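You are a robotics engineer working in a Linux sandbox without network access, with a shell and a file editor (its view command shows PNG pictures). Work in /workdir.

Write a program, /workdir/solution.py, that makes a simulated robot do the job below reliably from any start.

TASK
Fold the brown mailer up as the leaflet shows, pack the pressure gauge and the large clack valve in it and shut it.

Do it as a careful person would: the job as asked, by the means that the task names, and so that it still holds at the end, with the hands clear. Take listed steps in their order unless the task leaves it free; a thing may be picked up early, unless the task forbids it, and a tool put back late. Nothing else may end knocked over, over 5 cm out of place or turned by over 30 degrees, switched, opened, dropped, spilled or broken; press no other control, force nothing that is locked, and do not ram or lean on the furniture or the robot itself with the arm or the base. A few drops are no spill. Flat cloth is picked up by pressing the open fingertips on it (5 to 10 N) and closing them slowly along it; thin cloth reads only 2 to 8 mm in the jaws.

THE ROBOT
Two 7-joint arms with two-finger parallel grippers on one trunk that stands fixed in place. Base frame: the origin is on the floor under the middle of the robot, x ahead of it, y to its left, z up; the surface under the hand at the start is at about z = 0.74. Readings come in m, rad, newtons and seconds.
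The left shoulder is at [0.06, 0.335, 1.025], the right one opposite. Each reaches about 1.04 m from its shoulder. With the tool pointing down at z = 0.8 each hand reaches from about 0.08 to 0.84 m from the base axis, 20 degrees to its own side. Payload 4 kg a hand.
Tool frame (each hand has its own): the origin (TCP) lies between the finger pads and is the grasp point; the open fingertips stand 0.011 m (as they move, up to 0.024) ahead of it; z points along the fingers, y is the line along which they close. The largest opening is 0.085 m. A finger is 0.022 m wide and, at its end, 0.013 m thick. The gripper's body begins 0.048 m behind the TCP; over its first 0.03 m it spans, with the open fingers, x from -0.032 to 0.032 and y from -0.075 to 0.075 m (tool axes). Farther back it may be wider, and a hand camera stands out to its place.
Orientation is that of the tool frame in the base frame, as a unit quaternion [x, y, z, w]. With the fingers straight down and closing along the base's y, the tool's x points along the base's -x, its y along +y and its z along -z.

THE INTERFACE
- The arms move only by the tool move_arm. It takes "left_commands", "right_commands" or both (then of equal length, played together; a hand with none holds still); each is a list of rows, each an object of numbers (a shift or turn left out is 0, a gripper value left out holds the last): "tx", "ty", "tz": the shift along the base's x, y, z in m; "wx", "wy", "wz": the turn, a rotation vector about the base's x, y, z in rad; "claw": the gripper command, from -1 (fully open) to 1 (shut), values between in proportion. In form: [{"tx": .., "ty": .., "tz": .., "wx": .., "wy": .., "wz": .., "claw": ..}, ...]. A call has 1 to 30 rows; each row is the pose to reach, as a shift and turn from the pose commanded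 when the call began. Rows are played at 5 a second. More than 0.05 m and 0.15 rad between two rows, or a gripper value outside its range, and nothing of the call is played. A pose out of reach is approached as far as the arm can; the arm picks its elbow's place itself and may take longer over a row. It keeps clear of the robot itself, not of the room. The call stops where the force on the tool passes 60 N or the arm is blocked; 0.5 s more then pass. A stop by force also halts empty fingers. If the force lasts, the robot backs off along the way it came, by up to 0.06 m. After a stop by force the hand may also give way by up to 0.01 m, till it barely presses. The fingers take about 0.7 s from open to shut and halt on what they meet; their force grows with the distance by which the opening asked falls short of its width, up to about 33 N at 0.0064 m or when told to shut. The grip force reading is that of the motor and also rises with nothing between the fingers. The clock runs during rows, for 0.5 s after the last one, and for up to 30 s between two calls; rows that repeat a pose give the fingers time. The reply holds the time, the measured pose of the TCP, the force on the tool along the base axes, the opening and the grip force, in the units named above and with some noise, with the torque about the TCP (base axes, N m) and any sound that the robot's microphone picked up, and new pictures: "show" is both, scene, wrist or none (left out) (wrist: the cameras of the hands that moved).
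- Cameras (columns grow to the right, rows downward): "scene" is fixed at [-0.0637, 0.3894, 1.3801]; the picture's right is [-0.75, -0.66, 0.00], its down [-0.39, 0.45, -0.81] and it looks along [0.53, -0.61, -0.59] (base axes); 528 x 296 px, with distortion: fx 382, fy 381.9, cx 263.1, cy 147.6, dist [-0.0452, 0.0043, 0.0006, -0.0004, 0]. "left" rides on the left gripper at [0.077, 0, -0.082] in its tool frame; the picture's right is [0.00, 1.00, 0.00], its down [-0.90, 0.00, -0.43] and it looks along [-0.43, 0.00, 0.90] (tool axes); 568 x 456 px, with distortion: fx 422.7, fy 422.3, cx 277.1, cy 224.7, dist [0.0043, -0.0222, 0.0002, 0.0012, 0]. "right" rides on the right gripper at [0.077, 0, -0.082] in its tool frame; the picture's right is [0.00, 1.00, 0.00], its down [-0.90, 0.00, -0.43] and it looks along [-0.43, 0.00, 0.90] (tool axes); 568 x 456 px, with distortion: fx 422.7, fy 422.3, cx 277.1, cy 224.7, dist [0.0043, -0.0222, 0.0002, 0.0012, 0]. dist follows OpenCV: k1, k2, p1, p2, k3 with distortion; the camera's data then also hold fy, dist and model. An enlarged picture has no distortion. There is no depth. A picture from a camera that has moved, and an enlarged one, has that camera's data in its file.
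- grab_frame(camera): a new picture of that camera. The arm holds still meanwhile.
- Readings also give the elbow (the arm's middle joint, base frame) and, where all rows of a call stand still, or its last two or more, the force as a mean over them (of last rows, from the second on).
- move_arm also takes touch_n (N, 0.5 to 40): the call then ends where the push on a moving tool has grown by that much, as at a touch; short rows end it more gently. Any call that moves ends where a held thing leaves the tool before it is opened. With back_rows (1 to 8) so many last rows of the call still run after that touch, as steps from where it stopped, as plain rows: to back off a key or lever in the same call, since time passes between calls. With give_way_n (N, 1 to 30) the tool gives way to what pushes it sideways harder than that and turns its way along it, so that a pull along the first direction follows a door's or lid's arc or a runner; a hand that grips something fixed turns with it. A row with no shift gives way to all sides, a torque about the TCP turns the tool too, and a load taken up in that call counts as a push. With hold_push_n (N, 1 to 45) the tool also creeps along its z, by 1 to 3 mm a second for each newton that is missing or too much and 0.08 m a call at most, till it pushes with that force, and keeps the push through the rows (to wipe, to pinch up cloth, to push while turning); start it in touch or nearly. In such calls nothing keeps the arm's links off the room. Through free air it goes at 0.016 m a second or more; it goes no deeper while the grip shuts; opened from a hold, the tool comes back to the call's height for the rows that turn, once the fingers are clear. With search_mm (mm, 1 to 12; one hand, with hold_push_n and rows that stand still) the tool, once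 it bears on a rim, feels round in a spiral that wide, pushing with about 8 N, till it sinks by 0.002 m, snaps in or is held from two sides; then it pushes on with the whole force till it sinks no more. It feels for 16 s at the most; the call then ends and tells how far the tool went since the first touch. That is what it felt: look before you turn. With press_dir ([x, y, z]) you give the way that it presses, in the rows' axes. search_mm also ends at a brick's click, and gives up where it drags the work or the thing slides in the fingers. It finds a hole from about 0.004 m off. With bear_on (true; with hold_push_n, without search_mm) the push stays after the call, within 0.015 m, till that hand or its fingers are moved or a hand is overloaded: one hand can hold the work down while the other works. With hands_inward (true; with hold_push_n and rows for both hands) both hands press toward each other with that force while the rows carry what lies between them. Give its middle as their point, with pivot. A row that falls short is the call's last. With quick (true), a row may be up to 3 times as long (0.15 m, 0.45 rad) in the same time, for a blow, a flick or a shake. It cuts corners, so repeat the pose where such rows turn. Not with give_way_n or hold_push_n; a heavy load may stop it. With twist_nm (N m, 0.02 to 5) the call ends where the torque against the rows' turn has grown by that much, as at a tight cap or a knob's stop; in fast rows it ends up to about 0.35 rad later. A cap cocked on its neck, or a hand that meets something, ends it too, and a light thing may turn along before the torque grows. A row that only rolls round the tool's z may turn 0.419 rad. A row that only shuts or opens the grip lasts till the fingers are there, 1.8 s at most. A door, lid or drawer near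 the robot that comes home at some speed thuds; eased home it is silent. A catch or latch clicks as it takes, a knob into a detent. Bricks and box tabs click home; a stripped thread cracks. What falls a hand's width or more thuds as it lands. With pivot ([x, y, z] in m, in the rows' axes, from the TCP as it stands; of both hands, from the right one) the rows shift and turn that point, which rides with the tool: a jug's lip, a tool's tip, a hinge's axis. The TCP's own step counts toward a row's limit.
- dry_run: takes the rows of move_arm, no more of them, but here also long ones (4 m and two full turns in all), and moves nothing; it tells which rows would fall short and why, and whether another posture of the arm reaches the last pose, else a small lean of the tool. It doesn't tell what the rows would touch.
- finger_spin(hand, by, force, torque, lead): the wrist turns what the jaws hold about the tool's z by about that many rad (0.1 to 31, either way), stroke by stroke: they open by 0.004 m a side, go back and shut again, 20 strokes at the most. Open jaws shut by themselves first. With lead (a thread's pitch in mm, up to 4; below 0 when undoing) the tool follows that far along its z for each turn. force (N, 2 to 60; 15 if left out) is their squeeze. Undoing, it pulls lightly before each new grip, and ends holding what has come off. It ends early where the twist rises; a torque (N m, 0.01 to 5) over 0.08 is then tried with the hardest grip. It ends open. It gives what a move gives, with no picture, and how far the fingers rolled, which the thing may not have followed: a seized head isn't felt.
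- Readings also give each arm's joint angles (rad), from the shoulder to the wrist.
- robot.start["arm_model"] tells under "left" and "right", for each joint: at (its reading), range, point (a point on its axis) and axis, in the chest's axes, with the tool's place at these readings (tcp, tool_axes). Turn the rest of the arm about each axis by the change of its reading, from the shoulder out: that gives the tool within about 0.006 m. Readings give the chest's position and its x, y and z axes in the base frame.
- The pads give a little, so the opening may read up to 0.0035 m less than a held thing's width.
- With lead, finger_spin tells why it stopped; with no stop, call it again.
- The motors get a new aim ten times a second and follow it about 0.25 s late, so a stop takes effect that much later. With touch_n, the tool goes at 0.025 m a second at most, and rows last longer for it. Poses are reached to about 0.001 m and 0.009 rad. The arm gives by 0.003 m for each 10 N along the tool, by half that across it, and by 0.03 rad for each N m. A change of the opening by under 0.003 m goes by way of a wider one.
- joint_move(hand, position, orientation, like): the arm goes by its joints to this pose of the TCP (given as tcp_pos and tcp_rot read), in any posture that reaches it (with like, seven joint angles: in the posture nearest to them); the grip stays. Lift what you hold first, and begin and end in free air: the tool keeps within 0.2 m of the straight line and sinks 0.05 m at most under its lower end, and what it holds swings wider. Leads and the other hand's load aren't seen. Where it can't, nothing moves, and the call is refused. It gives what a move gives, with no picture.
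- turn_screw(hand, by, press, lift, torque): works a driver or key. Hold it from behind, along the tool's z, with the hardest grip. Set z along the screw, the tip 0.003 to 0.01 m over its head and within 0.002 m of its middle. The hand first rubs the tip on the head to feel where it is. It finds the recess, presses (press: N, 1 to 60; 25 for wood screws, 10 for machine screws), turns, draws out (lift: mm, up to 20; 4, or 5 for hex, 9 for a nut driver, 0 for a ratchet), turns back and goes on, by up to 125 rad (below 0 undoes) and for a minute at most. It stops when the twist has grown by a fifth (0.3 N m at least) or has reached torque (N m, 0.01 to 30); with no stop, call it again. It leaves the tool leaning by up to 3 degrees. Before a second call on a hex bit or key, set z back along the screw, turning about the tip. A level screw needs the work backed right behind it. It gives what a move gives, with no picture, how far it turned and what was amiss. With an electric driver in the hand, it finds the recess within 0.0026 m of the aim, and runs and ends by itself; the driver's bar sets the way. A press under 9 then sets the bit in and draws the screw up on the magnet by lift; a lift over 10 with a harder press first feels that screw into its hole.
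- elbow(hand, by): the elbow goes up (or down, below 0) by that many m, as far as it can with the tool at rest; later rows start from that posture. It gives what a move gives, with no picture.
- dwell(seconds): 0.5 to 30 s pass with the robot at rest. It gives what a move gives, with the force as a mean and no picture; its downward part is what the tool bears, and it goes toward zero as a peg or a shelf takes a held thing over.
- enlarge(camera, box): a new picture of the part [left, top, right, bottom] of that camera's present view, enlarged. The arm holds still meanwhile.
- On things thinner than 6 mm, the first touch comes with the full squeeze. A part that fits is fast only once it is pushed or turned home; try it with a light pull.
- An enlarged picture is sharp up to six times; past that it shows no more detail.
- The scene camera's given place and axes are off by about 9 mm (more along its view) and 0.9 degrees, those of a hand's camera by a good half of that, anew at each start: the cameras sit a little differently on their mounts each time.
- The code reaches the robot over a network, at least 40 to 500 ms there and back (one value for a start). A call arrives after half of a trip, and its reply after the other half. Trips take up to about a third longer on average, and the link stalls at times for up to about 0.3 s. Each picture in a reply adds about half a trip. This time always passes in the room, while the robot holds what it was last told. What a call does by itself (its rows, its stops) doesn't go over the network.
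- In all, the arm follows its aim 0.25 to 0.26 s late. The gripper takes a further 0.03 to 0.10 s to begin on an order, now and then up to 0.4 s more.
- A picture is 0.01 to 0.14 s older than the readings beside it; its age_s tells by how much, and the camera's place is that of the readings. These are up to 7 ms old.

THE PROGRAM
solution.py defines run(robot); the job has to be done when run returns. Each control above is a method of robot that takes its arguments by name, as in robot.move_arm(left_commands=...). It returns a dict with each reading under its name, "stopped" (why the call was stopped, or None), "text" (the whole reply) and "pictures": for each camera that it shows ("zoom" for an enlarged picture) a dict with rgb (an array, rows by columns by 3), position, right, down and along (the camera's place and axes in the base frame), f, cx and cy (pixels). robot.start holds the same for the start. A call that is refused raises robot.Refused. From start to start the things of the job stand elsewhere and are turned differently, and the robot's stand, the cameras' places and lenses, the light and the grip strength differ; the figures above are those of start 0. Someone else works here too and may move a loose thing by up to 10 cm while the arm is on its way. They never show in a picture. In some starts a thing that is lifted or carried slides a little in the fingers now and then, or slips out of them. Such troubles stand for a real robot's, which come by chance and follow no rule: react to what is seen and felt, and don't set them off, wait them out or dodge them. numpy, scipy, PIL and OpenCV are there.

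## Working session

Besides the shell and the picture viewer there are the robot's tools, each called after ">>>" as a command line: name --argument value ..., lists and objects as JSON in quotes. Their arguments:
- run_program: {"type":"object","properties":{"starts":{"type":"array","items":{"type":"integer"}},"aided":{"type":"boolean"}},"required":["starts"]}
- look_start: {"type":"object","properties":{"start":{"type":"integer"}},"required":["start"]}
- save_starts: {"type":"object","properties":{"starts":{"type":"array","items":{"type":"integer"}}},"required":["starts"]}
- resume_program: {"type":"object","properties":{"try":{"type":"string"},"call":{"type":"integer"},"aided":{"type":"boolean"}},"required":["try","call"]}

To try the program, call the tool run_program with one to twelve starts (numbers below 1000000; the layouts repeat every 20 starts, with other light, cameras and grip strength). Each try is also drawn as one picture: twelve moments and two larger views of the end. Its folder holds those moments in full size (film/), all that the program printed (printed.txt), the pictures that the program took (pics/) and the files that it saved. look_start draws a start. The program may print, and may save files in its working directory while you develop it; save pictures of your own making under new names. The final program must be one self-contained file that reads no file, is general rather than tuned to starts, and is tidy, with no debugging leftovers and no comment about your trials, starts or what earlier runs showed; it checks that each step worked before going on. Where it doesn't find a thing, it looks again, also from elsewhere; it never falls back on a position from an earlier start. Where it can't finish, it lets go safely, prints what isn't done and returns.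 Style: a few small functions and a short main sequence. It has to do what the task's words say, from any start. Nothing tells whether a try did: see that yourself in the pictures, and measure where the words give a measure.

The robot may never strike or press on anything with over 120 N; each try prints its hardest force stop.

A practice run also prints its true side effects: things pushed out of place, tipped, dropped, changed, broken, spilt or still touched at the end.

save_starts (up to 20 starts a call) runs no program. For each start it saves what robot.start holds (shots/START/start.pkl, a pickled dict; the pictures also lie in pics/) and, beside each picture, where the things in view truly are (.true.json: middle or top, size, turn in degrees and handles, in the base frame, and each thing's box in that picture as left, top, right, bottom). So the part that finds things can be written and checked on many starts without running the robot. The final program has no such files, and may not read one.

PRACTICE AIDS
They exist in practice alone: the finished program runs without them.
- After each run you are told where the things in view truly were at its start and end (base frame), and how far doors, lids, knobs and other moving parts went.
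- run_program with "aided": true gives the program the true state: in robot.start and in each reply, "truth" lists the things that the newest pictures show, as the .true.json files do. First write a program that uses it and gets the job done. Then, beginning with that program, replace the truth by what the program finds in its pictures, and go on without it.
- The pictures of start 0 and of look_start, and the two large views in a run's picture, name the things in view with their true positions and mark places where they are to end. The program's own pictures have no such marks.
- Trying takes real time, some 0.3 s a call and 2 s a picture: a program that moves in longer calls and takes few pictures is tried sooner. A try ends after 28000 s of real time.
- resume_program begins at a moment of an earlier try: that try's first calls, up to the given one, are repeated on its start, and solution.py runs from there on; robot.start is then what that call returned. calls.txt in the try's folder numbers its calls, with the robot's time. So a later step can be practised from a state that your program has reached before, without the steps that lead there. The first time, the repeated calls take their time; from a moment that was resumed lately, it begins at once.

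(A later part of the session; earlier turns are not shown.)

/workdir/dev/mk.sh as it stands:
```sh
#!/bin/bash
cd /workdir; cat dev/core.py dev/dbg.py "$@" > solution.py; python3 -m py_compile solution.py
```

```bash
cd /workdir && ls runs | tail -8 && for d in runs/074_start*; do echo "== $d"; cat $d/probe.txt; done; python3 dev/summ.py '074_*'
```

```text
073_start89
073_start92
074_start78
074_start87
074_start90
074_start91
074_start93
074_start94
== runs/074_start78
 rest front 53,218 g54.0 gf0 f0,0,1 B=87 L=-1 T=55  | dy 0 front 31,162 g54.7 gf1 f-2,-0,3 B=87 L=4 T=96 
 rest front 48,217 g54.0 gf0 f-0,-0,-0 B=87 L=2 T=56  | dy -4 front 29,161 g54.5 gf1 f-0,0,4 B=87 L=3 T=96 
 rest front 55,217 g54.1 gf0 f-1,-0,-1 B=87 L=2 T=56  | dy 4 front 34,161 g54.4 gf1 f-1,-1,5 B=87 L=4 T=96 
 rest front 44,219 g54.1 gf0 f-0,-1,-0 B=87 L=1 T=56  | dy -8 front 24,163 g54.4 gf1 f-0,-1,3 B=87 L=4 T=92 
 rest front 39,217 g53.8 gf0 f-1,-0,1 B=87 L=2 T=56  | dy -12 front 21,161 g54.5 gf1 f-1,-0,2 B=87 L=4 T=95 
 rest front 59,218 g54.1 gf0 f-1,-0,1 B=87 L=2 T=56  | dy 7 front 39,163 g54.4 gf1 f-1,-1,5 B=87 L=3 T=92 
real front -3,141 g42.9 gf1 f1,-0,4 B=91 L=17 T=111 
== runs/074_start87
 rest front 54,219 g54.5 gf0 f0,0,0 B=86 L=-1 T=55  | dy 0 front 32,162 g54.9 gf1 f1,1,3 B=86 L=4 T=96 
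 rest front 48,217 g54.2 gf0 f1,-0,0 B=86 L=2 T=55  | dy -4 front 29,160 g54.9 gf1 f-2,0,3 B=86 L=4 T=98 
 rest front 56,219 g54.4 gf0 f-0,0,0 B=86 L=2 T=55  | dy 4 front 37,162 g54.7 gf1 f-0,-0,4 B=86 L=3 T=96 
 rest front 44,218 g54.5 gf0 f-0,-0,0 B=86 L=2 T=55  | dy -8 front 25,162 g54.5 gf1 f-2,1,2 B=86 L=4 T=94 
 rest front 40,217 g54.5 gf0 f0,1,0 B=86 L=1 T=55  | dy -12 front 21,160 g54.5 gf1 f-0,-0,2 B=86 L=4 T=96 
 rest front 59,219 g54.5 gf0 f0,1,0 B=86 L=2 T=55  | dy 7 front 39,163 g54.7 gf1 f0,-1,4 B=86 L=3 T=94 
real front -2,138 g42.6 gf1 f-0,-0,2 B=90 L=10 T=114 
== runs/074_start90
 rest front 51,218 g54.4 gf0 f0,0,1 B=86 L=-1 T=53  | dy 0 front 32,162 g54.9 gf1 f-0,0,4 B=86 L=4 T=94 
 rest front 48,218 g54.1 gf0 f-0,-0,0 B=86 L=1 T=53  | dy -4 front 29,161 g54.1 gf1 f-1,0,4 B=86 L=4 T=96 
 rest front 57,217 g54.1 gf0 f0,-0,-0 B=86 L=1 T=53  | dy 4 front 37,162 g55.0 gf1 f-1,-1,4 B=86 L=4 T=97 
 rest front 44,218 g54.3 gf0 f0,-1,-0 B=86 L=1 T=53  | dy -8 front 26,162 g54.3 gf1 f-0,-1,2 B=86 L=4 T=94 
 rest front 40,218 g54.3 gf0 f-1,-1,-0 B=86 L=1 T=53  | dy -12 front 19,163 g54.3 gf1 f-1,-0,3 B=86 L=4 T=92 
 rest front 58,217 g54.3 gf0 f-0,0,0 B=86 L=2 T=53  | dy 7 front 39,163 g54.9 gf2 f-0,-0,5 B=86 L=4 T=94 
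real front -3,140 g42.2 gf1 f-0,-0,3 B=91 L=13 T=112 
== runs/074_start91
 rest front 51,215 g54.3 gf0 f-0,0,-0 B=85 L=-1 T=54  | dy 0 front 31,161 g54.5 gf1 f-2,-0,3 B=85 L=4 T=98 
 rest front 48,216 g53.9 gf0 f0,-0,-0 B=85 L=1 T=54  | dy -4 front 29,162 g54.6 gf2 f-1,-1,3 B=85 L=3 T=96 
 rest front 55,216 g54.1 gf0 f-1,0,0 B=85 L=2 T=54  | dy 4 front 36,161 g54.3 gf1 f-1,-1,4 B=85 L=4 T=99 
 rest front 44,217 g54.0 gf0 f0,0,-0 B=85 L=1 T=54  | dy -8 front 24,162 g54.1 gf1 f-1,0,3 B=85 L=4 T=94 
 rest front 40,218 g54.1 gf0 f-0,-0,0 B=85 L=2 T=54  | dy -12 front 21,162 g54.6 gf1 f1,-1,2 B=85 L=4 T=94 
 rest front 58,219 g54.1 gf0 f0,1,-0 B=85 L=2 T=54  | dy 7 front 41,164 g54.7 gf2 f1,-1,4 B=85 L=3 T=91 
real front -3,139 g42.7 gf1 f1,1,2 B=90 L=10 T=113 
== runs/074_start93
 rest front 54,217 g54.4 gf0 f-0,-0,-1 B=86 L=-0 T=54  | dy 0 front 32,162 g54.7 gf0 f-3,-1,4 B=86 L=4 T=95 
 rest front 49,217 g54.4 gf0 f0,1,0 B=86 L=1 T=54  | dy -4 front 30,162 g54.8 gf2 f-1,0,2 B=86 L=4 T=94 
 rest front 55,218 g54.5 gf0 f-1,0,-0 B=86 L=1 T=54  | dy 4 front 36,162 g54.9 gf1 f-1,-0,4 B=86 L=3 T=96 
 rest front 45,217 g54.5 gf0 f-0,-1,-1 B=86 L=1 T=54  | dy -8 front 26,163 g55.0 gf1 f1,-1,1 B=86 L=4 T=94 
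 rest front 39,216 g54.2 gf0 f0,1,0 B=86 L=1 T=54  | dy -12 front 19,159 g54.2 gf0 f1,-0,1 B=86 L=5 T=96 
 rest front 58,216 g54.2 gf0 f1,0,-0 B=86 L=1 T=54  | dy 7 front 40,162 g54.7 gf2 f-0,-0,5 B=86 L=4 T=96 
real front -2,138 g42.1 gf0 f1,-0,3 B=89 L=11 T=112 
== runs/074_start94
 rest front 51,217 g54.2 gf0 f1,1,0 B=86 L=1 T=59  | dy 0 front 33,162 g54.2 gf1 f0,-0,3 B=86 L=3 T=96 
 rest front 46,218 g54.2 gf0 f0,-0,-0 B=86 L=2 T=59  | dy -4 front 26,160 g54.2 gf1 f-2,-1,2 B=86 L=4 T=98 
 rest front 54,218 g54.2 gf0 f-1,0,0 B=86 L=2 T=59  | dy 4 front 35,161 g54.9 gf2 f1,0,4 B=86 L=3 T=98 
 rest front 43,218 g54.2 gf0 f-1,1,-0 B=86 L=2 T=59  | dy -8 front 25,164 g54.2 gf1 f1,-1,1 B=86 L=3 T=91 
 rest front 41,217 g54.2 gf0 f-0,0,-0 B=86 L=2 T=59  | dy -12 front 20,162 g54.2 gf1 f0,-1,3 B=86 L=4 T=94 
 rest front 58,217 g54.2 gf0 f-1,0,0 B=86 L=2 T=59  | dy 7 front 39,161 g54.8 gf1 f1,-0,4 B=86 L=3 T=99 
real front -1,140 g41.9 gf1 f-0,0,2 B=90 L=10 T=112 
074_start78: park[26] park[43] slide[57] cb[91] 14 rf[107] 87 rb[129] 87/87/0 ears[153] 62/72/86/85/87/87 sq[178] 87/88 bend[194] 13/2/13/3 pinch[201] 76/75 sides[203] 86/88/96/96/12/11 latch[209] off3,3,0 86/86/84/95/87/92 pack[235] off-6,-1,-1 wing[271] 172/0 wing[276] 172/157 tuck[282] off1,4,1 56/2 nudge[288] off3,7,-1 92/91 shut[294] 91/88/86
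074_start87: park[26] slide[40] cb[63] 14 rf[79] 87 rb[101] 87/87/1 ears[125] 71/62/86/84/85/86 sq[150] 87/88 bend[166] 11/1/10/2 pinch[173] 75/73 sides[175] 86/88/95/95/14/14 latch[181] 86/86/88/91/92/87 pack[205] off-5,-2,1 wing[241] 172/0 wing[246] 172/155 tuck[252] off1,5,1 55/3 nudge[258] off2,6,0 93/90 shut[264] 91/88/86
074_start90: slide[23] cb[48] 14 rf[64] 87 rb[86] 87/87/0 ears[110] 71/60/84/86/84/85 sq[135] 88/88 bend[151] 14/1/12/2 pinch[158] 77/78 sides[160] 85/88/94/94/13/14 latch[166] 85/85/86/94/87/92 pack[191] off-7,-1,0 wing[229] 172/0 wing[234] 172/158 tuck[240] off1,6,1 53/3 nudge[246] off2,7,1 91/91 shut[252] 90/89/85
074_start91: slide[23] cb[67] 14 rf[83] 87 rb[105] 87/86/1 ears[129] 71/61/84/85/85/84 sq[154] 87/87 bend[170] 14/2/11/2 pinch[177] 78/78 sides[179] 85/87/87/91/16/15 latch[184] off3,4,0 85/85/86/94/82/98 pack[211] wing[261] 172/0 wing[266] 172/155 tuck[272] off0,6,2 54/4 nudge[278] off1,6,1 93/89 shut[284] 91/88/85
074_start93: park[26] park[43] slide[57] cb[81] 14 rf[97] 87 rb[119] 87/86/0 ears[143] 72/64/84/84/84/85 sq[168] 88/87 bend[184] 12/1/13/3 pinch[191] 77/73 sides[193] 85/87/94/94/12/15 latch[199] off3,4,0 85/85/82/97/93/86 pack[224] off-5,0,0 wing[260] off-1,5,0 172/0 wing[265] 172/152 tuck[271] off0,6,1 54/3 nudge[277] off2,8,0 91/89 shut[283] 90/89/85
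074_start94: park[26] slide[40] cb[70] 14 rf[86] 87 rb[108] 87/87/0 ears[132] 63/74/85/85/87/86 sq[157] 88/88 bend[173] 13/3/13/2 pinch[180] 78/77 sides[182] 87/88/95/95/12/12 latch[188] 87/86/86/94/89/90 pack[213] off-7,-1,0 wing[252] off-1,5,0 172/0 wing[257] off0,5,1 172/154 tuck[263] off0,6,1 60/3 nudge[269] off2,8,0 90/89 shut[275] 91/88/86
```

```bash
cd /workdir && cat src/mk.sh && wc -l src/*.py && cat src/a_core.py
```

```text
#!/bin/sh
cd /workdir; cat src/a_core.py src/b_eyes.py src/c_place.py src/d_fold.py src/e_main.py > solution.py
[ "$1" = dbg ] && cat src/shim.py >> solution.py
[ -n "$2" ] && cat "$2" >> solution.py
python3 -m py_compile solution.py; wc -l solution.py
  214 src/a_core.py
  229 src/b_eyes.py
  237 src/c_place.py
  385 src/d_fold.py
   43 src/e_main.py
   39 src/shim.py
 1147 total
"""Folds the brown mailer, packs the pressure gauge and the clack valve in it and shuts it.

Lengths are in mm and angles in degrees. Most moves are given in the box frame: its origin lies on the table under the
middle of the mailer's floor, X points to the right side wall and Y to the lid.
"""
import re
from contextlib import suppress
from functools import partial

import cv2
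import numpy as np
from numpy.linalg import norm
from scipy.optimize import least_squares
from scipy.spatial.transform import Rotation as Rot

TABLE = 740.
HANDS = ('left', 'right')
SIDE = {'left': -1, 'right': 1}
HAND = {-1: 'left', 1: 'right'}
SHOULDER = {'left': np.array([60., 335, 1025 - TABLE]), 'right': np.array([60., -335, 1025 - TABLE])}
POSTURE = [-0.2, 0.3, -0.4, 1.5, 0.1, 1.4, 2.4]
DOWN = Rot.from_quat([0, 1, 0, 0])
UP = np.array([0., 0, 1])
LEVEL = np.array([1., 1, 0])


class NotDone(Exception):
    """A step has not worked."""


def check(ok, trouble):
    if not ok:
        raise NotDone(trouble)


def until_done(step, trouble, times=3):
    """Repeats a step, which is told the number of its attempt, until it reports success."""
    check(any(step(attempt) for attempt in range(times)), trouble)


def vec(*a):
    return np.array(a, float)


def unit(v):
    return np.asarray(v, float) / norm(v)


def sind(a):
    return np.sin(np.radians(a))


def cosd(a):
    return np.cos(np.radians(a))


def turn(x=0., y=0., z=0.):
    return Rot.from_rotvec([x, y, z], degrees=True)


def placed(pose, points):
    """Points of a frame with this x, y and yaw, in the base frame."""
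    return np.asarray(points) @ turn(z=pose[2]).as_matrix().T + [pose[0], pose[1], 0]


# ---------------------------------------------------------------- moving the arms

def tool(spin=0., lean_x=0., lean_y=0.):
    """Tool axes in the box frame. Spin 0 closes along X with the camera in front; the wrist leans toward +X, +Y."""
    return turn(-lean_y, lean_x) * turn(z=90 + spin) * DOWN


def tip(gap=0., x=0., y=0.):
    """A point at the fingers' ends, in tool axes."""
    return vec(x, y, 24 - 13 * (gap / 85) ** 2)


def lean_and_spin(hand, R):
    """Splits an orientation into a lean and a spin that lies within the wrist's range."""
    z = -R.apply(UP)
    axis = np.cross(UP, z)
    lean = axis / max(norm(axis), 1e-9) * np.degrees(np.arccos(np.clip(z[2], -1, 1)))
    spin = (turn(*lean).inv() * R * DOWN.inv()).as_rotvec(degrees=True)[2]
    low = -50 if hand == 'left' else -310
    return vec(lean[0], lean[1], (spin - low) % 360 + low)


class Arms:
    """Moves points of the tools along paths in the box frame. Heights count from the table."""

    def __init__(self, robot):
        self.robot, self.reply, self.box = robot, robot.start, vec(0, 0, -90)
        self.aim = {h: self.measured(h) for h in HANDS}
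        self.grip, self.pressing, self.clicks = {h: 85. for h in HANDS}, {}, 0

    @property
    def axes(self):
        return turn(z=self.box[2])

    def local(self, p):
        return self.axes.inv().apply(p - self.box * LEVEL)

    def measured(self, hand):
        return 1000 * vec(*self.reply[hand + '_tcp_pos']) - TABLE * UP, Rot.from_quat(self.reply[hand + '_tcp_rot'])

    def gap(self, hand):
        return 1000 * self.reply[hand + '_finger_gap']

    def force(self, hand):
        return self.axes.inv().apply(self.reply[hand + '_ft_force'])

    def where(self, hand, point=tip(), aimed=False):
        p, R = self.aim[hand] if aimed else self.measured(hand)
        return self.local(p + R.apply(point))

    def turned(self, hand):
        return self.axes.inv() * self.aim[hand][1]

    def settle(self, *hands):
        """Counts later moves from the measured pose, which takes out the arm's standing error."""
        self.aim.update({h: self.measured(h) for h in hands})

    def unwind(self):
        """Gives the arms a posture with the elbows up, from which each wrist is free to spin its own way round."""
        for hand, s in SIDE.items():
            self.reply = self.robot.joint_move(hand=hand, position=[0.45, -0.28 * s, 1.09], like=POSTURE,
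                                               orientation=list((turn(z=-30 * s) * DOWN).as_quat()))
        self.settle(*HANDS)

    def row(self, p, R, point, gap):
        return placed(self.box, p - R.apply(point)), self.axes * R, gap

    def rows(self, hand, poses, point=tip(), gap=None, pace=35.):
        """Cuts a path into rows of at most pace mm."""
        p, R = self.aim[hand]
        a, q0, rows = p + R.apply(point), lean_and_spin(hand, R), []
        for p, R in poses:
            b, q1 = placed(self.box, p), lean_and_spin(hand, self.axes * R)
            n = int(max(norm(b - a) / pace, norm(q1 - q0) / 6)) + 1
            for k in np.arange(1, n + 1) / n:
                q = q0 + (q1 - q0) * k
                R = turn(q[0], q[1]) * turn(z=q[2]) * DOWN
                rows.append((a + (b - a) * k - R.apply(point), R, gap))
            a, q0 = b, q1
        return rows

    def command(self, hand, p, R, gap):
        values = [*(p - self.aim[hand][0]) / 1000, *(R * self.aim[hand][1].inv()).as_rotvec()]
        values += [] if gap is None else [np.clip(1 - gap / 42.5, -1, 1)]
        return dict(zip(('tx', 'ty', 'tz', 'wx', 'wy', 'wz', 'claw'), map(float, values)))

    def distance(self, rows, k):
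        return sum(norm(rows[h][k][0] - self.aim[h][0]) + 300 * (rows[h][k][1] * self.aim[h][1].inv()).magnitude()
                   for h in rows)

    def send(self, rows, **options):
        self.reply = self.robot.move_arm(**{h + '_commands': [self.command(h, *row) for row in rows[h]] for h in rows},
                                         **options)
        self.clicks += self.reply['text'].count('click')
        for hand in rows:
            p, R, gap = rows[hand][-1]
            self.aim[hand], self.grip[hand] = (p, R), self.grip[hand] if gap is None else gap
        short = re.search(r'out of reach.*?row (\d+)', self.reply['text'])
        if self.reply['stopped'] or short or 'hold_push_n' in options:
            self.settle(*rows)
        return self.reply['stopped'], int(short[1]) if short else 30

    def play(self, rows, may_stop=False, **options):
        """Plays rows for one or both hands; False if stopped. Goes on after a short row or card that springs free."""
        count, first, springs = max(map(len, rows.values())), 0, 0
        rows = {h: r + r[-1:] * (count - len(r)) for h, r in rows.items()}
        may_stop = may_stop or 'touch_n' in options or 'hold_push_n' in options
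        while first < count:
            stop, played = self.send({h: rows[h][first:first + 30] for h in rows}, **options)
            if not stop:
                first += played
            elif 'left the tool' in stop and not may_stop and springs < 3:
                played = range(first, first + int(re.search(r'row (\d+)', stop)[1]))
                first, springs = min(played, key=lambda k: self.distance(rows, k)), springs + 1
            else:
                check(may_stop, 'the arm was stopped: ' + stop)
                return False
        return True

    def paths(self, poses, point=tip(), gap=None, pace=35., push=None, **options):
        if push is not None:
            options.update(hold_push_n=float(norm(push)), press_dir=list(self.axes.apply(unit(push))))
        return self.play({h: self.rows(h, poses[h], point, gap, pace) for h in poses}, **options)

    def path(self, hand, poses, point=tip(), **options):
        return self.paths({hand: poses}, point, **options)

    def go(self, hand, p, R, point=tip(), rest=0, **options):
        return self.path(hand, [(vec(*p), R)] * (1 + rest), point, **options)

    def shift(self, hand, by, **options):
        return self.go(hand, self.where(hand, aimed=True) + by, self.turned(hand), **options)

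    def dwell(self, seconds):
        self.reply = self.robot.dwell(seconds=seconds)

    def hold(self, hand, p, R, point, gap, force, slant=0.):
        """Presses the mailer down at p until release; the slant offsets the arm's sideways give."""
        self.path(hand, [(p + [30 * SIDE[hand], 0, 100], R), (p + 11 * UP, R)], point, gap=gap)
        self.go(hand, p - 6 * UP, R, point, touch_n=3)
        self.pressing[hand] = unit(slant * unit((self.local(SHOULDER[hand]) - p) * LEVEL) - UP)
        self.shift(hand, 0, rest=5, push=force * self.pressing[hand], bear_on=True)
        check(norm(self.where(hand, point) - p) < 12 and self.force(hand)[2] > force / 2, 'holding the mailer down')

    def release(self, hand, rise=60):
        clear = self.where(hand) - 45 * self.pressing.pop(hand)
        self.go(hand, clear, self.turned(hand), pace=15, rest=1)
        self.settle(hand)
        self.shift(hand, [30 * SIDE[hand], 0, rise])
```

```bash
cd /workdir && cp solution.py dev/sol074_dbg.py && src/mk.sh && cat src/b_eyes.py src/c_place.py
```

```text
1108 solution.py


# ---------------------------------------------------------------- seeing

# Right half of the blank: each panel's parent, the place of its crease, and its corners. The lid lies toward +Y.
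PANELS = {
    'floor': (None, None, [(0, -51.5), (83.5, -51.5), (83.5, 51.5), (0, 51.5)]),
    'front': ('floor', (0, -51.5), [(0, -51.5), (81, -51.5), (81, -112.4), (0, -112.4)]),
    'back': ('floor', (0, 51.5), [(0, 51.5), (81, 51.5), (81, 112.4), (0, 112.4)]),
    'lid': ('back', (0, 112.4), [(0, 112.4), (72, 112.4), (72, 212), (0, 212)]),
    'tuck': ('lid', (0, 212), [(0, 212), (68, 212), (67.5, 247), (63, 259), (50, 266.4), (0, 266.4)]),
    'wing': ('lid', (72, 0), [(72, 113), (85, 117), (100, 128), (124, 157), (124, 187), (72, 206)]),
    'front ear': ('front', (80, 0), [(80, -54), (127.3, -54), (127.3, -94), (104, -108.5), (80, -110)]),
    'back ear': ('back', (80, 0), [(80, 54), (127.3, 54), (127.3, 94), (104, 108.5), (80, 110)]),
    'outer': ('floor', (83.5, 0), [(83.5, -53), (144.5, -53), (144.5, 53), (83.5, 53)]),
    'strip': ('outer', (144.5, 0), [(144.5, -49), (151, -49), (151, 49), (144.5, 49)]),
    'inner': ('strip', (151, 0), [(151, -49), (210, -46), (210, 46), (151, 49)]),
}
FLAT = {}
BACK_CREASED = {'back': 14.5}
FRONT_UP = {**BACK_CREASED, 'front': 87, 'front ear': -12}
EARS_OUT = {'front': 87, 'back': 87, 'front ear': -12, 'back ear': -12}
WALLS = {'front': 87, 'back': 87, 'front ear': 85, 'back ear': 85}
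TRAY = {'front': 85, 'back': 85, 'front ear': 90, 'back ear': 90, 'outer': 90, 'strip': 90, 'inner': 90}
FLAPS = {**TRAY, 'wing': 95, 'tuck': 60}
AJAR = {**FLAPS, 'lid': 60}
SHUT = {**TRAY, 'back': 91, 'lid': 90, 'wing': 90, 'tuck': 90}

# Each thing's width across its x, and its look from above: discs and bars, each with its pinkness and warmth over wood.
THINGS = {
    'clack valve': (33, [((-16, -21), (3, 21), (0, 0.25)), ((3, -4), (17, 4), (-0.35, 0.55))]),
    'pressure gauge': (38, [((-4, -32), (4, 0), (-0.3, 0.5)), ((0, 0), 19, (-0.2, 0.3)), ((0, 0), 17, (0.13, -0.35))]),
}
LIKENESS = 0.62

# Flat card is pinker than wood, the foot of a wall also warmer and darker: weights and limits for such a step.
SUNLIT = vec(1, 0, 0), vec(1, 0.25, 0.9)
SHADED = vec(1, 0.6, -0.15), vec(1, 0.7, 0.9)

CELL = 4
PLAN = np.stack([*np.meshgrid(np.arange(0, 960, CELL), np.arange(-720, 560, CELL)), np.zeros((320, 240))], -1)


def panels(angles):
    """Yields each panel's name and the corners of its two faces, with the creases at these angles."""
    for name, (_, _, corners) in PANELS.items():
        faces, link = np.array([(x, y, z) for z in (0, 3) for x, y in corners], float), name
        while link != 'floor':
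            parent, crease, _ = PANELS[link]
            fold, pivot = turn(*np.cross(unit([*crease, 0]), UP) * angles.get(link, 0)), vec(*crease, 1.5)
            faces, link = fold.apply(faces - pivot) + pivot, parent
        for s in (-1, 1):
            yield name, (faces * [s, 1, 1]).reshape(2, -1, 3)


def sure_edges(angles):
    """Yields the edges of the panels that lie flat; once the sides are up, the walls' feet and the sides' ends."""
    for name, faces in panels(angles):
        lying = name != 'floor' and faces[..., 2].max() < 5
        for a, b in zip(faces.reshape(-1, 3), np.roll(faces, 1, 1).reshape(-1, 3)):
            if lying or 'outer' in angles and (name == 'outer' or max(a[2], b[2]) < 5):
                yield a, b


def cells(points):
    """Columns and rows in the plan of the table."""
    return np.int32(np.round((np.asarray(points)[..., :2] - PLAN[0, 0, :2]) / CELL))


def cover(*poses):
    """The cells of the plan that the flat blank covers in these poses."""
    mask = np.zeros(PLAN.shape[:2], np.uint8)
    for _, faces in panels(FLAT):
        for pose in poses:
            cv2.fillConvexPoly(mask, cells(placed(pose, faces[0])), 1)
    return mask


def distance_from(mask):
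    return CELL * cv2.distanceTransform(np.uint8(mask == 0), cv2.DIST_L2, 5)


def slopes(image):
    return np.nan_to_num(np.stack(np.gradient(cv2.GaussianBlur(np.float32(image), (0, 0), 1), axis=(0, 1)), -1))


class Camera:
    """What is learnt about a hand's camera: how it sits on its mount, and how the table's wood looks to it."""

    def __init__(self):
        self.mount, self.wood = np.zeros(6), None


class View:
    """A picture as pinkness, warmth and brightness. The first two don't change in shadow."""

    def __init__(self, picture, camera):
        self.lens, self.camera = picture, camera
        self.position = 1000 * vec(*picture['position']) - TABLE * UP
        self.axes = np.array([picture[k] for k in ('right', 'down', 'along')], float).T
        light = np.log(cv2.GaussianBlur(picture['rgb'].astype(np.float32), (0, 0), 0.8) + 2)
        self.colour = light @ np.float32([[1, 1, 1 / 3], [-2, 0, 1 / 3], [1, -1, 1 / 3]])

    def project(self, points):
        lens, mount = self.lens, self.camera.mount
        p = turn(*mount[3:]).apply((points.reshape(-1, 3) - self.position) @ self.axes - mount[:3])
        x, y = np.clip(p[:, :2].T / np.maximum(p[:, 2], 1), -1.2, 1.2)
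        (k1, k2, p1, p2, k3), r2 = lens['dist'], x * x + y * y
        k = 1 + r2 * (k1 + r2 * (k2 + r2 * k3))
        u = lens['cx'] + lens['f'] * (x * k + 2 * p1 * x * y + p2 * (r2 + 2 * x * x))
        v = lens['cy'] + lens['fy'] * (y * k + 2 * p2 * x * y + p1 * (r2 + 2 * y * y))
        return np.stack([u, v], -1).reshape(*points.shape[:-1], 2)

    def at(self, pixels):
        return cv2.remap(self.colour, np.float32(pixels), None, cv2.INTER_LINEAR, borderValue=[np.nan] * 3)

    def plan(self):
        return self.at(self.project(PLAN))

    def mask(self, pose, parts, scale=1):
        mask = np.zeros(scale * np.array(self.colour.shape[:2]), np.uint8)
        for _, faces in parts:
            corners = self.project(placed(pose, faces.reshape(-1, 3)))
            cv2.fillConvexPoly(mask, cv2.convexHull(np.int32(16 * scale * corners)), 1, shift=4)
        return mask

    def outline(self, pose, angles):
        """Points where sure edges form the mailer's outline in this view, with their pixels and outward normals."""
        points, along = np.array([(a + unit(b - a) * t, unit(b - a)) for a, b in sure_edges(angles)
                                  for t in np.arange(3, norm(b - a) - 2, 5)]).transpose(1, 0, 2)
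        pixels, mask = self.project(placed(pose, points)), self.mask(pose, panels(angles), 2)
        normals = (self.project(placed(pose, points + along)) - pixels)[:, ::-1] * [1, -1]
        normals /= norm(normals, axis=1, keepdims=True) + 1e-9

        def covered(d):
            return cv2.remap(mask, np.float32(2 * (pixels + d * normals))[None], None, cv2.INTER_NEAREST)[0] > 0

        normals[~covered(-3)] *= -1
        keep = covered(-3) & ~covered(1.2) & ~covered(8)
        return points[keep], pixels[keep], normals[keep]

    def edges(self, pose, angles, reach):
        """Moves each point of the outline, by up to reach pixels, to the step from card to wood."""
        points, pixels, normals = self.outline(pose, angles)
        if len(points) == 0:
            return points, pixels, normals
        offsets = np.arange(-reach - 5, reach + 5.1, 0.5)
        lines = pixels[:, None] + normals[:, None] * offsets[:, None]
        across = np.mean([self.at(lines + d * normals[:, None, ::-1] * [1, -1]) for d in (-2, 0, 2)], 0)
        step = cv2.filter2D(across, -1, np.float32([[1] * 10 + [0] + [-1] * 10]) / 10)[:, 10:-10]
        weights, limits = SHADED if 'outer' in angles else SUNLIT
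        score = np.nan_to_num(step @ weights * (abs(step) < limits).all(2))
        found = np.isfinite(step).all((1, 2)) & (score.max(1) > 0.04)
        return points[found], (pixels + normals * offsets[10 + score.argmax(1), None])[found], normals[found]

    def beside(self, pose, angles):
        return cv2.dilate(self.mask(pose, panels(angles)), np.ones((15, 15))) == 0

    def left_behind(self, pose, before, after):
        """Whether the former place of any panel still shows card."""
        pink, warm, bright = np.moveaxis(cv2.blur(self.colour, (5, 5)) - self.camera.wood, 2, 0)
        card, bare = (pink > 0.06) & (abs(warm) < 0.25) & (bright > -1.2), self.beside(pose, after)
        places = [bare & (self.mask(pose, [part]) > 0) for part in panels(before)]
        return any(place.sum() > 150 and card[place].mean() > 0.7 for place in places)

    def lid_is_down(self, pose):
        """Whether wood, which is less pink than the lid, shows where the lid would stand ajar."""
        down, ajar = (self.mask(pose, [part for part in panels(a) if part[0] == 'lid']) > 0 for a in (SHUT, AJAR))
        pink = self.colour[..., 0]
        return np.median(pink[down]) - np.median(pink[ajar & self.beside(pose, SHUT)]) > 0.05

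    def find(self, name):
        """The best match for a thing that lies on wood or card: its score, place and yaw."""
        height = self.position[2]
        x, y = np.meshgrid(np.arange(-60, 1.2 * height, 2), np.arange(-0.9 * height, 0.9 * height, 2))
        ahead = np.degrees(np.arctan2(*self.axes[1::-1, 2]))
        grid = placed((*self.position[:2], ahead), np.dstack([x, y, 0 * x + 10]))
        colour = np.float32(self.at(self.project(grid)) - self.camera.wood)
        on_wood = cv2.blur(np.float32(abs(colour[..., 1]) < 0.3), (37, 37))[18:-18, 18:-18] > 0.6
        colour = np.clip(np.nan_to_num(colour[..., :2]), -0.6, 0.6) * (colour[..., 2:] > -1.2)
        scores = {thing: on_wood * np.array([cv2.matchTemplate(colour, sketch(thing, yaw), cv2.TM_CCOEFF_NORMED)
                                             for yaw in range(0, 360, 8)]) for thing in THINGS}
        best_nearby = cv2.dilate(np.max(list(scores.values()), (0, 1)), np.ones((25, 25)))
        score = scores[name] * (scores[name] >= best_nearby)
        k, row, column = np.unravel_index(score.argmax(), score.shape)
        return score.max(), grid[row + 18, column + 18] * LEVEL, ahead + 8 * k


def sketch(name, yaw):
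    image = np.zeros((74, 74, 2), np.float32)
    for start, end, colour in THINGS[name][1]:
        draw = cv2.circle if np.isscalar(end) else cv2.rectangle
        draw(image, np.add(start, 37), end if np.isscalar(end) else np.add(end, 37), colour, -1)
    image = cv2.warpAffine(image, cv2.getRotationMatrix2D((37, 37), -yaw, 1), (74, 74))
    return cv2.resize(image, (37, 37), interpolation=cv2.INTER_AREA)


def search(views):
    """The pose at which the flat blank's outline best matches the steps in pinkness on the table."""
    field, found = 0, []
    for view in views:
        slope = slopes(view.plan())
        calm = (norm(slope[:, :, 1], axis=2) < 0.05) & (norm(slope[:, :, 2], axis=2) < 0.12)
        field = field + np.clip(slope[:, :, 0], -0.04, 0.04) * calm[..., None]
    for yaw in range(-180, 180, 4):
        shape = slopes(cover((*PLAN[70, 70, :2], yaw))[:141, :141])
        score = cv2.matchTemplate(np.float32(field), shape, cv2.TM_CCORR)
        row, column = np.unravel_index(score.argmax(), score.shape)
        found.append((score.max(), *PLAN[row + 70, column + 70, :2], yaw))
    return vec(*max(found)[1:])


def fit(views, pose, angles=FLAT, cameras=()):
    """Fits the mailer's pose, and the cameras' mounts, to its outline; also gives the share of it that agrees."""
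    for reach in (28, 14, 7, 4):
        marks, guess = [(view, *view.edges(pose, angles, reach)) for view in views], pose

        def misses(x):
            for k, camera in enumerate(cameras):
                camera.mount = x[3 + 6 * k:9 + 6 * k].copy()
            return np.concatenate([np.sum((view.project(placed(x, points)) - pixels) * normals, 1)
                                   for view, points, pixels, normals in marks if len(points)]
                                  + [camera.mount / [3, 3, 4, 0.4, 0.4, 0.4] for camera in cameras]
                                  + [(x[:3] - guess) / [30, 30, 8]])

        x = np.concatenate([pose, *[camera.mount for camera in cameras]])
        x = least_squares(misses, x, loss='cauchy', f_scale=reach / 5).x
        pose, agreeing = x[:3], np.sum(abs(misses(x)[:-len(x)]) < 2)
    return pose, agreeing / max(40, sum(len(view.outline(pose, angles)[0]) for view in views))


# ---------------------------------------------------------------- finding the mailer and the things

MIDDLE = vec(0, 45, 0)


def wrist_offset(hand, p):
    """From the shoulder to the wrist of an upright hand with its fingertips at p."""
    return p + 334 * UP - SHOULDER[hand]


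def least_spin(hand, places):
    """How far the hand must be spun, its own way round, to keep the wrist off its limit at these places."""
    return 20 + max(-SIDE[hand] * np.degrees(np.arctan2(*wrist_offset(hand, p)[1::-1])) for p in places)


class Job(Arms):
    """The arms, with their cameras and what these have seen of the table and the things on it."""

    def __init__(self, robot):
        super().__init__(robot)
        self.cameras, self.things = {h: Camera() for h in HANDS}, {}
        self.bare = self.edge = self.goal = None

    def upright(self, p, spin=0.):
        """The pose in the box frame of a hand that points down at p of the base frame."""
        return self.local(p), self.axes.inv() * turn(z=spin) * DOWN

    def look(self, places, spin=0.):
        """Brings open hands up, across and down to these places of the base frame and returns what they see."""
        rise, poses = {}, {}
        for hand, p in places.items():
            wrist, here = wrist_offset(hand, p), self.where(hand, tip(85), aimed=True)
            p = p - wrist * LEVEL * max(0, 1 - np.sqrt(680 ** 2 - wrist[2] ** 2) / norm(wrist * LEVEL))
            there, R = self.upright(p, -SIDE[hand] * max(spin, least_spin(hand, [p]) - 8))
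            top = max(here[2], there[2]) * UP
            rise[hand], poses[hand] = [(here * LEVEL + top, self.turned(hand))], [(there * LEVEL + top, R), (there, R)]
        self.paths(rise, tip(85))
        self.paths(poses, tip(85), gap=85)
        self.paths({h: poses[h][-1:] for h in poses}, tip(85), show='wrist')
        self.settle(*poses)
        return [View(self.reply['pictures'][h], self.cameras[h]) for h in poses]

    def look_at_mailer(self, ahead, height, hands=HANDS, spin=0.):
        return self.look({h: placed(self.box, MIDDLE) + [ahead, -170 * SIDE[h], height] for h in hands}, spin)


def find_blank(job):
    """Looks over the whole table for the flat blank."""
    views = []
    for x in (300, 520):
        views += job.look({h: vec(x, -70 - 200 * SIDE[h], 340) for h in HANDS})
    job.box = search(views)
    return views


def survey(job):
    """Finds the blank, calibrates the cameras on it, finds the things and the bare table, and picks the work place."""
    for _ in range(3):
        wide = find_blank(job)
        views = job.look_at_mailer(-60, 280) + job.look_at_mailer(40, 280, spin=180) + job.look_at_mailer(0, 200, spin=250)
        job.box, share = fit(wide + views, job.box, cameras=job.cameras.values())
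        if share > 0.3:
            break
    check(share > 0.3, 'finding the flat mailer')
    ring, plans = abs(distance_from(cover(job.box)) - 26) < 14, [(view.camera, view.plan()) for view in wide + views]
    for camera in job.cameras.values():
        camera.wood = np.nanmedian([plan[ring] for owner, plan in plans if owner is camera], (0, 1))
    bare = np.any([(abs(plan - camera.wood) < [0.07, 0.2, 1]).all(2) for camera, plan in plans], 0)
    locate(job, FLAT)
    for name in THINGS:
        score, job.things[name], _ = max((view.find(name) for view in wide[::2]), key=lambda found: found[0])
        if score < LIKENESS:
            sight(job, name)
    job.bare, job.edge, job.goal = work_place(cv2.medianBlur(np.uint8(bare), 5) > cover(job.box), job.box)


def locate(job, angles, hands=HANDS):
    """Measures where the mailer is, folded to these angles; searches more widely if it isn't where it was."""
    near = [vec(x, 0, 0) for x in (0, -14, 14)]
    far = [vec(x, y, 0) for x in range(-100, 101, 25) for y in range(-100, 101, 40)]
    for attempt in range(4):
        views = job.look_at_mailer(-85, 320 if attempt % 2 else 220, hands)
        pose, share = max((fit(views, job.box + shift, angles) for shift in (far if attempt % 2 else near)),
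                          key=lambda found: found[1])
        if share > (0.6 if 'front' in angles else 0.25) * (1 - attempt / 10):
            moved, job.box = norm(pose - job.box), pose
            if moved < 25:
                return views
        elif angles is FLAT and hands is HANDS and attempt % 2:
            find_blank(job)
    raise NotDone('finding the mailer again')


def sight(job, name):
    """Finds a thing's place and yaw from close above, searching the table if it isn't where it was."""
    lookouts = [job.things[name] + 260 * UP] + [vec(x, y, 300) for x, y in ((300, 200), (520, 200), (520, 0), (300, 0))]
    place = job.things[name] + 110 * UP
    for _ in range(12):
        score, p, yaw = job.look({'left': place - [20, 0, 0]})[0].find(name)
        if score > LIKENESS and norm(p + 110 * UP - place) < 45:
            job.things[name] = p
            return p, yaw
        if score < LIKENESS and not lookouts:
            break
        place = p + 110 * UP if score > LIKENESS else lookouts.pop(0)
    raise NotDone('finding the ' + name)


# ---------------------------------------------------------------- carrying the things

def pick(job, p, yaw, width):
    """Grips a thing across its width with the left hand and lifts it a little; False if the jaws miss it."""
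    least = least_spin('left', [p])
    (p, R), P = job.upright(p, (yaw - 90 - least) % 180 + least), tip(width)
    job.path('left', [(p + 110 * UP, R), (p + 28 * UP, R)], P, gap=width + 26)
    if job.go('left', p + 4 * UP, R, P, touch_n=5):
        job.shift('left', 0, gap=0, rest=3)
        if abs(job.gap('left') - width) < 3:
            return job.go('left', p + 28 * UP, R, P, may_stop=True)
    job.shift('left', 0, gap=width + 26, rest=2)
    return False


def carry(job, name, way, height, is_there):
    """Picks a thing up, takes it along way(its place) and sets it down at the end; again if it slips out."""
    width = THINGS[name][0]
    for _ in range(6):
        p, yaw = sight(job, name)
        if is_there(p):
            return
        if not pick(job, p, yaw, width):
            continue
        job.path('left', way(job.where('left', tip(width))), tip(width), pace=25, may_stop=True)
        if job.gap('left') > width - 5:
            job.shift('left', (height - job.where('left', tip(width))[2]) * UP, touch_n=4)
        job.things[name], held = placed(job.box, job.where('left', tip(width))) * LEVEL, job.gap('left') > width - 5
        job.shift('left', 0, gap=width + 8, rest=2)
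        job.shift('left', 85 * UP)
        if held and is_there(job.things[name]):
            return
    raise NotDone('carrying the ' + name)


def room_left(goal, way):
    """How far each cell of the plan lies from the blank on its way and from the hands at work on it."""
    busy = cover(*way)
    cv2.fillConvexPoly(busy, cells(placed(goal, [(0, -60, 0), (-250, -60, 0), (-250, 60, 0), (0, 60, 0)])), 1)
    cv2.circle(busy, cells(placed(goal, [-124, 60, 0])), 70 // CELL, 1, -1)
    return distance_from(busy)


def park(job, name, room):
    """Puts a thing on the nearest free spot of the table."""
    cost = norm(PLAN - job.things[name], axis=2) + 3 * np.maximum(PLAN[..., 0] - 600, 0)
    free = (room > 65) & (distance_from(~job.bare) > 38) & (PLAN[..., 1] > 0) & (PLAN[..., 0] < 700)
    for other in THINGS.keys() - {name}:
        free &= norm(PLAN - job.things[other], axis=2) > 85
    check(free.any(), 'finding room for the ' + name)
    spot = PLAN[free][cost[free].argmin()]
    end = job.upright(spot + 28 * UP, max(0, least_spin('left', [spot])))
    carry(job, name, lambda start: [end], 4, lambda p: norm(p - spot) < 8)


# ---------------------------------------------------------------- setting the blank out

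def work_place(bare, blank):
    """This table's bare part and near edge, and a pose for the blank: square, in easy reach and clear of the leaflet."""
    x, y = PLAN[0, :, 0], PLAN[:, 0, 1]
    edge, table = x[np.argmax(bare.sum(0) > 30)], bare | (distance_from(cover(blank)) < 10)
    left_end = max(y[table[:, abs(x - edge - 40) < 30].mean(1) > 0.5], default=y[-1])
    leaflet = min(x[(table[abs(y + 120) < 80].mean(0) < 0.6) & (x > edge + 300)], default=x[-1])
    return bare & (y <= left_end)[:, None], edge, vec(min(max(420, edge + 70), leaflet - 300), -120, -90)


def route(start, goal):
    """Poses that shift the blank's middle to its goal and then turn the blank about it."""
    a, b, sweep = placed(start, MIDDLE), placed(goal, MIDDLE), (goal[2] - start[2] + 180) % 360 - 180
    steps = [(p, start[2]) for p in np.linspace(a, b, int(norm(b - a) / 15) + 2)]
    steps += [(b, start[2] + yaw) for yaw in np.linspace(0, sweep, int(abs(sweep) / 5) + 2)]
    return [vec(*(p - turn(z=yaw).apply(MIDDLE))[:2], yaw) for p, yaw in steps]


def ease(way, corner, edge):
    """How many poses of the way the hands manage in this corner and the opposite one, and with what margin."""
    margins = []
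    for pose in way:
        left, right = placed(pose, [corner, -corner])
        reaches = vec(norm(wrist_offset('left', left)), norm(wrist_offset('right', right)))
        margin = min(*700 - reaches, *reaches - 240, left[1] - right[1], left[0] - edge, right[0] - edge)
        if margin < 0 or abs(pose[2] - way[0][2]) > 100:
            break
        margins.append(margin)
    return len(margins), min(margins, default=0)


def slide(job, way):
    """Slides the blank along its way, as far as two shut hands in opposite corners of its outline can take it."""
    corner = max((vec(139 * a, 68 * b, 0) for a in (-1, 1) for b in (-1, 1)), key=lambda c: ease(way, c, job.edge))
    way = way[:ease(way, corner, job.edge)[0]]
    check(len(way) > 1, 'reaching the flat mailer')
    above, along, sweep = {}, {}, way[-1][2] - way[0][2]
    for hand, pin in (('left', corner), ('right', -corner)):
        s, out = SIDE[hand], np.sign(pin)
        least = least_spin(hand, [placed(pose, pin) for pose in way]) + max(0, s * sweep)
        spin = -s * ((-s * (way[0][2] + 90) - least) % 180 + least) - way[0][2]
        places = [(way[0], pin + 5 * out + z * UP) for z in (8, 4, 2, 0)]
        places += [(pose, pin) for pose in way] + [(way[-1], pin - 3 * out)]
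        along[hand] = [job.upright(placed(pose, p - 1.2 * UP), spin + pose[2]) for pose, p in places]
        above[hand] = [(pin + 5 * out + z * UP, along[hand][0][1]) for z in (200, 60, 12, 12)]
    job.paths({h: above[h][:1] for h in HANDS}, gap=0, may_stop=True)
    job.paths({h: above[h][1:] for h in HANDS}, may_stop=True)
    job.settle(*HANDS)
    job.paths(along, may_stop=True)
    job.box = way[-1]


def at_work_place(job, slack=1):
    return norm(job.box[:2] - job.goal[:2]) < 7 * slack and abs((job.box[2] - job.goal[2] + 180) % 360 - 180) < 3 * slack


def set_out(job):
    """Brings the blank to the work place, after moving the things out of its way."""
    for _ in range(10):
        way = route(job.box, job.goal)
        room = room_left(job.goal, way)
        crowded = [name for name, p in job.things.items() if room[tuple(cells(p)[::-1])] < 55]
        if crowded:
            job.look({'right': vec(420, -380, 300)})
            park(job, crowded[0], room)
        elif at_work_place(job):
            return
        else:
            slide(job, way)
        locate(job, FLAT)
    raise NotDone('laying the flat mailer square')
```

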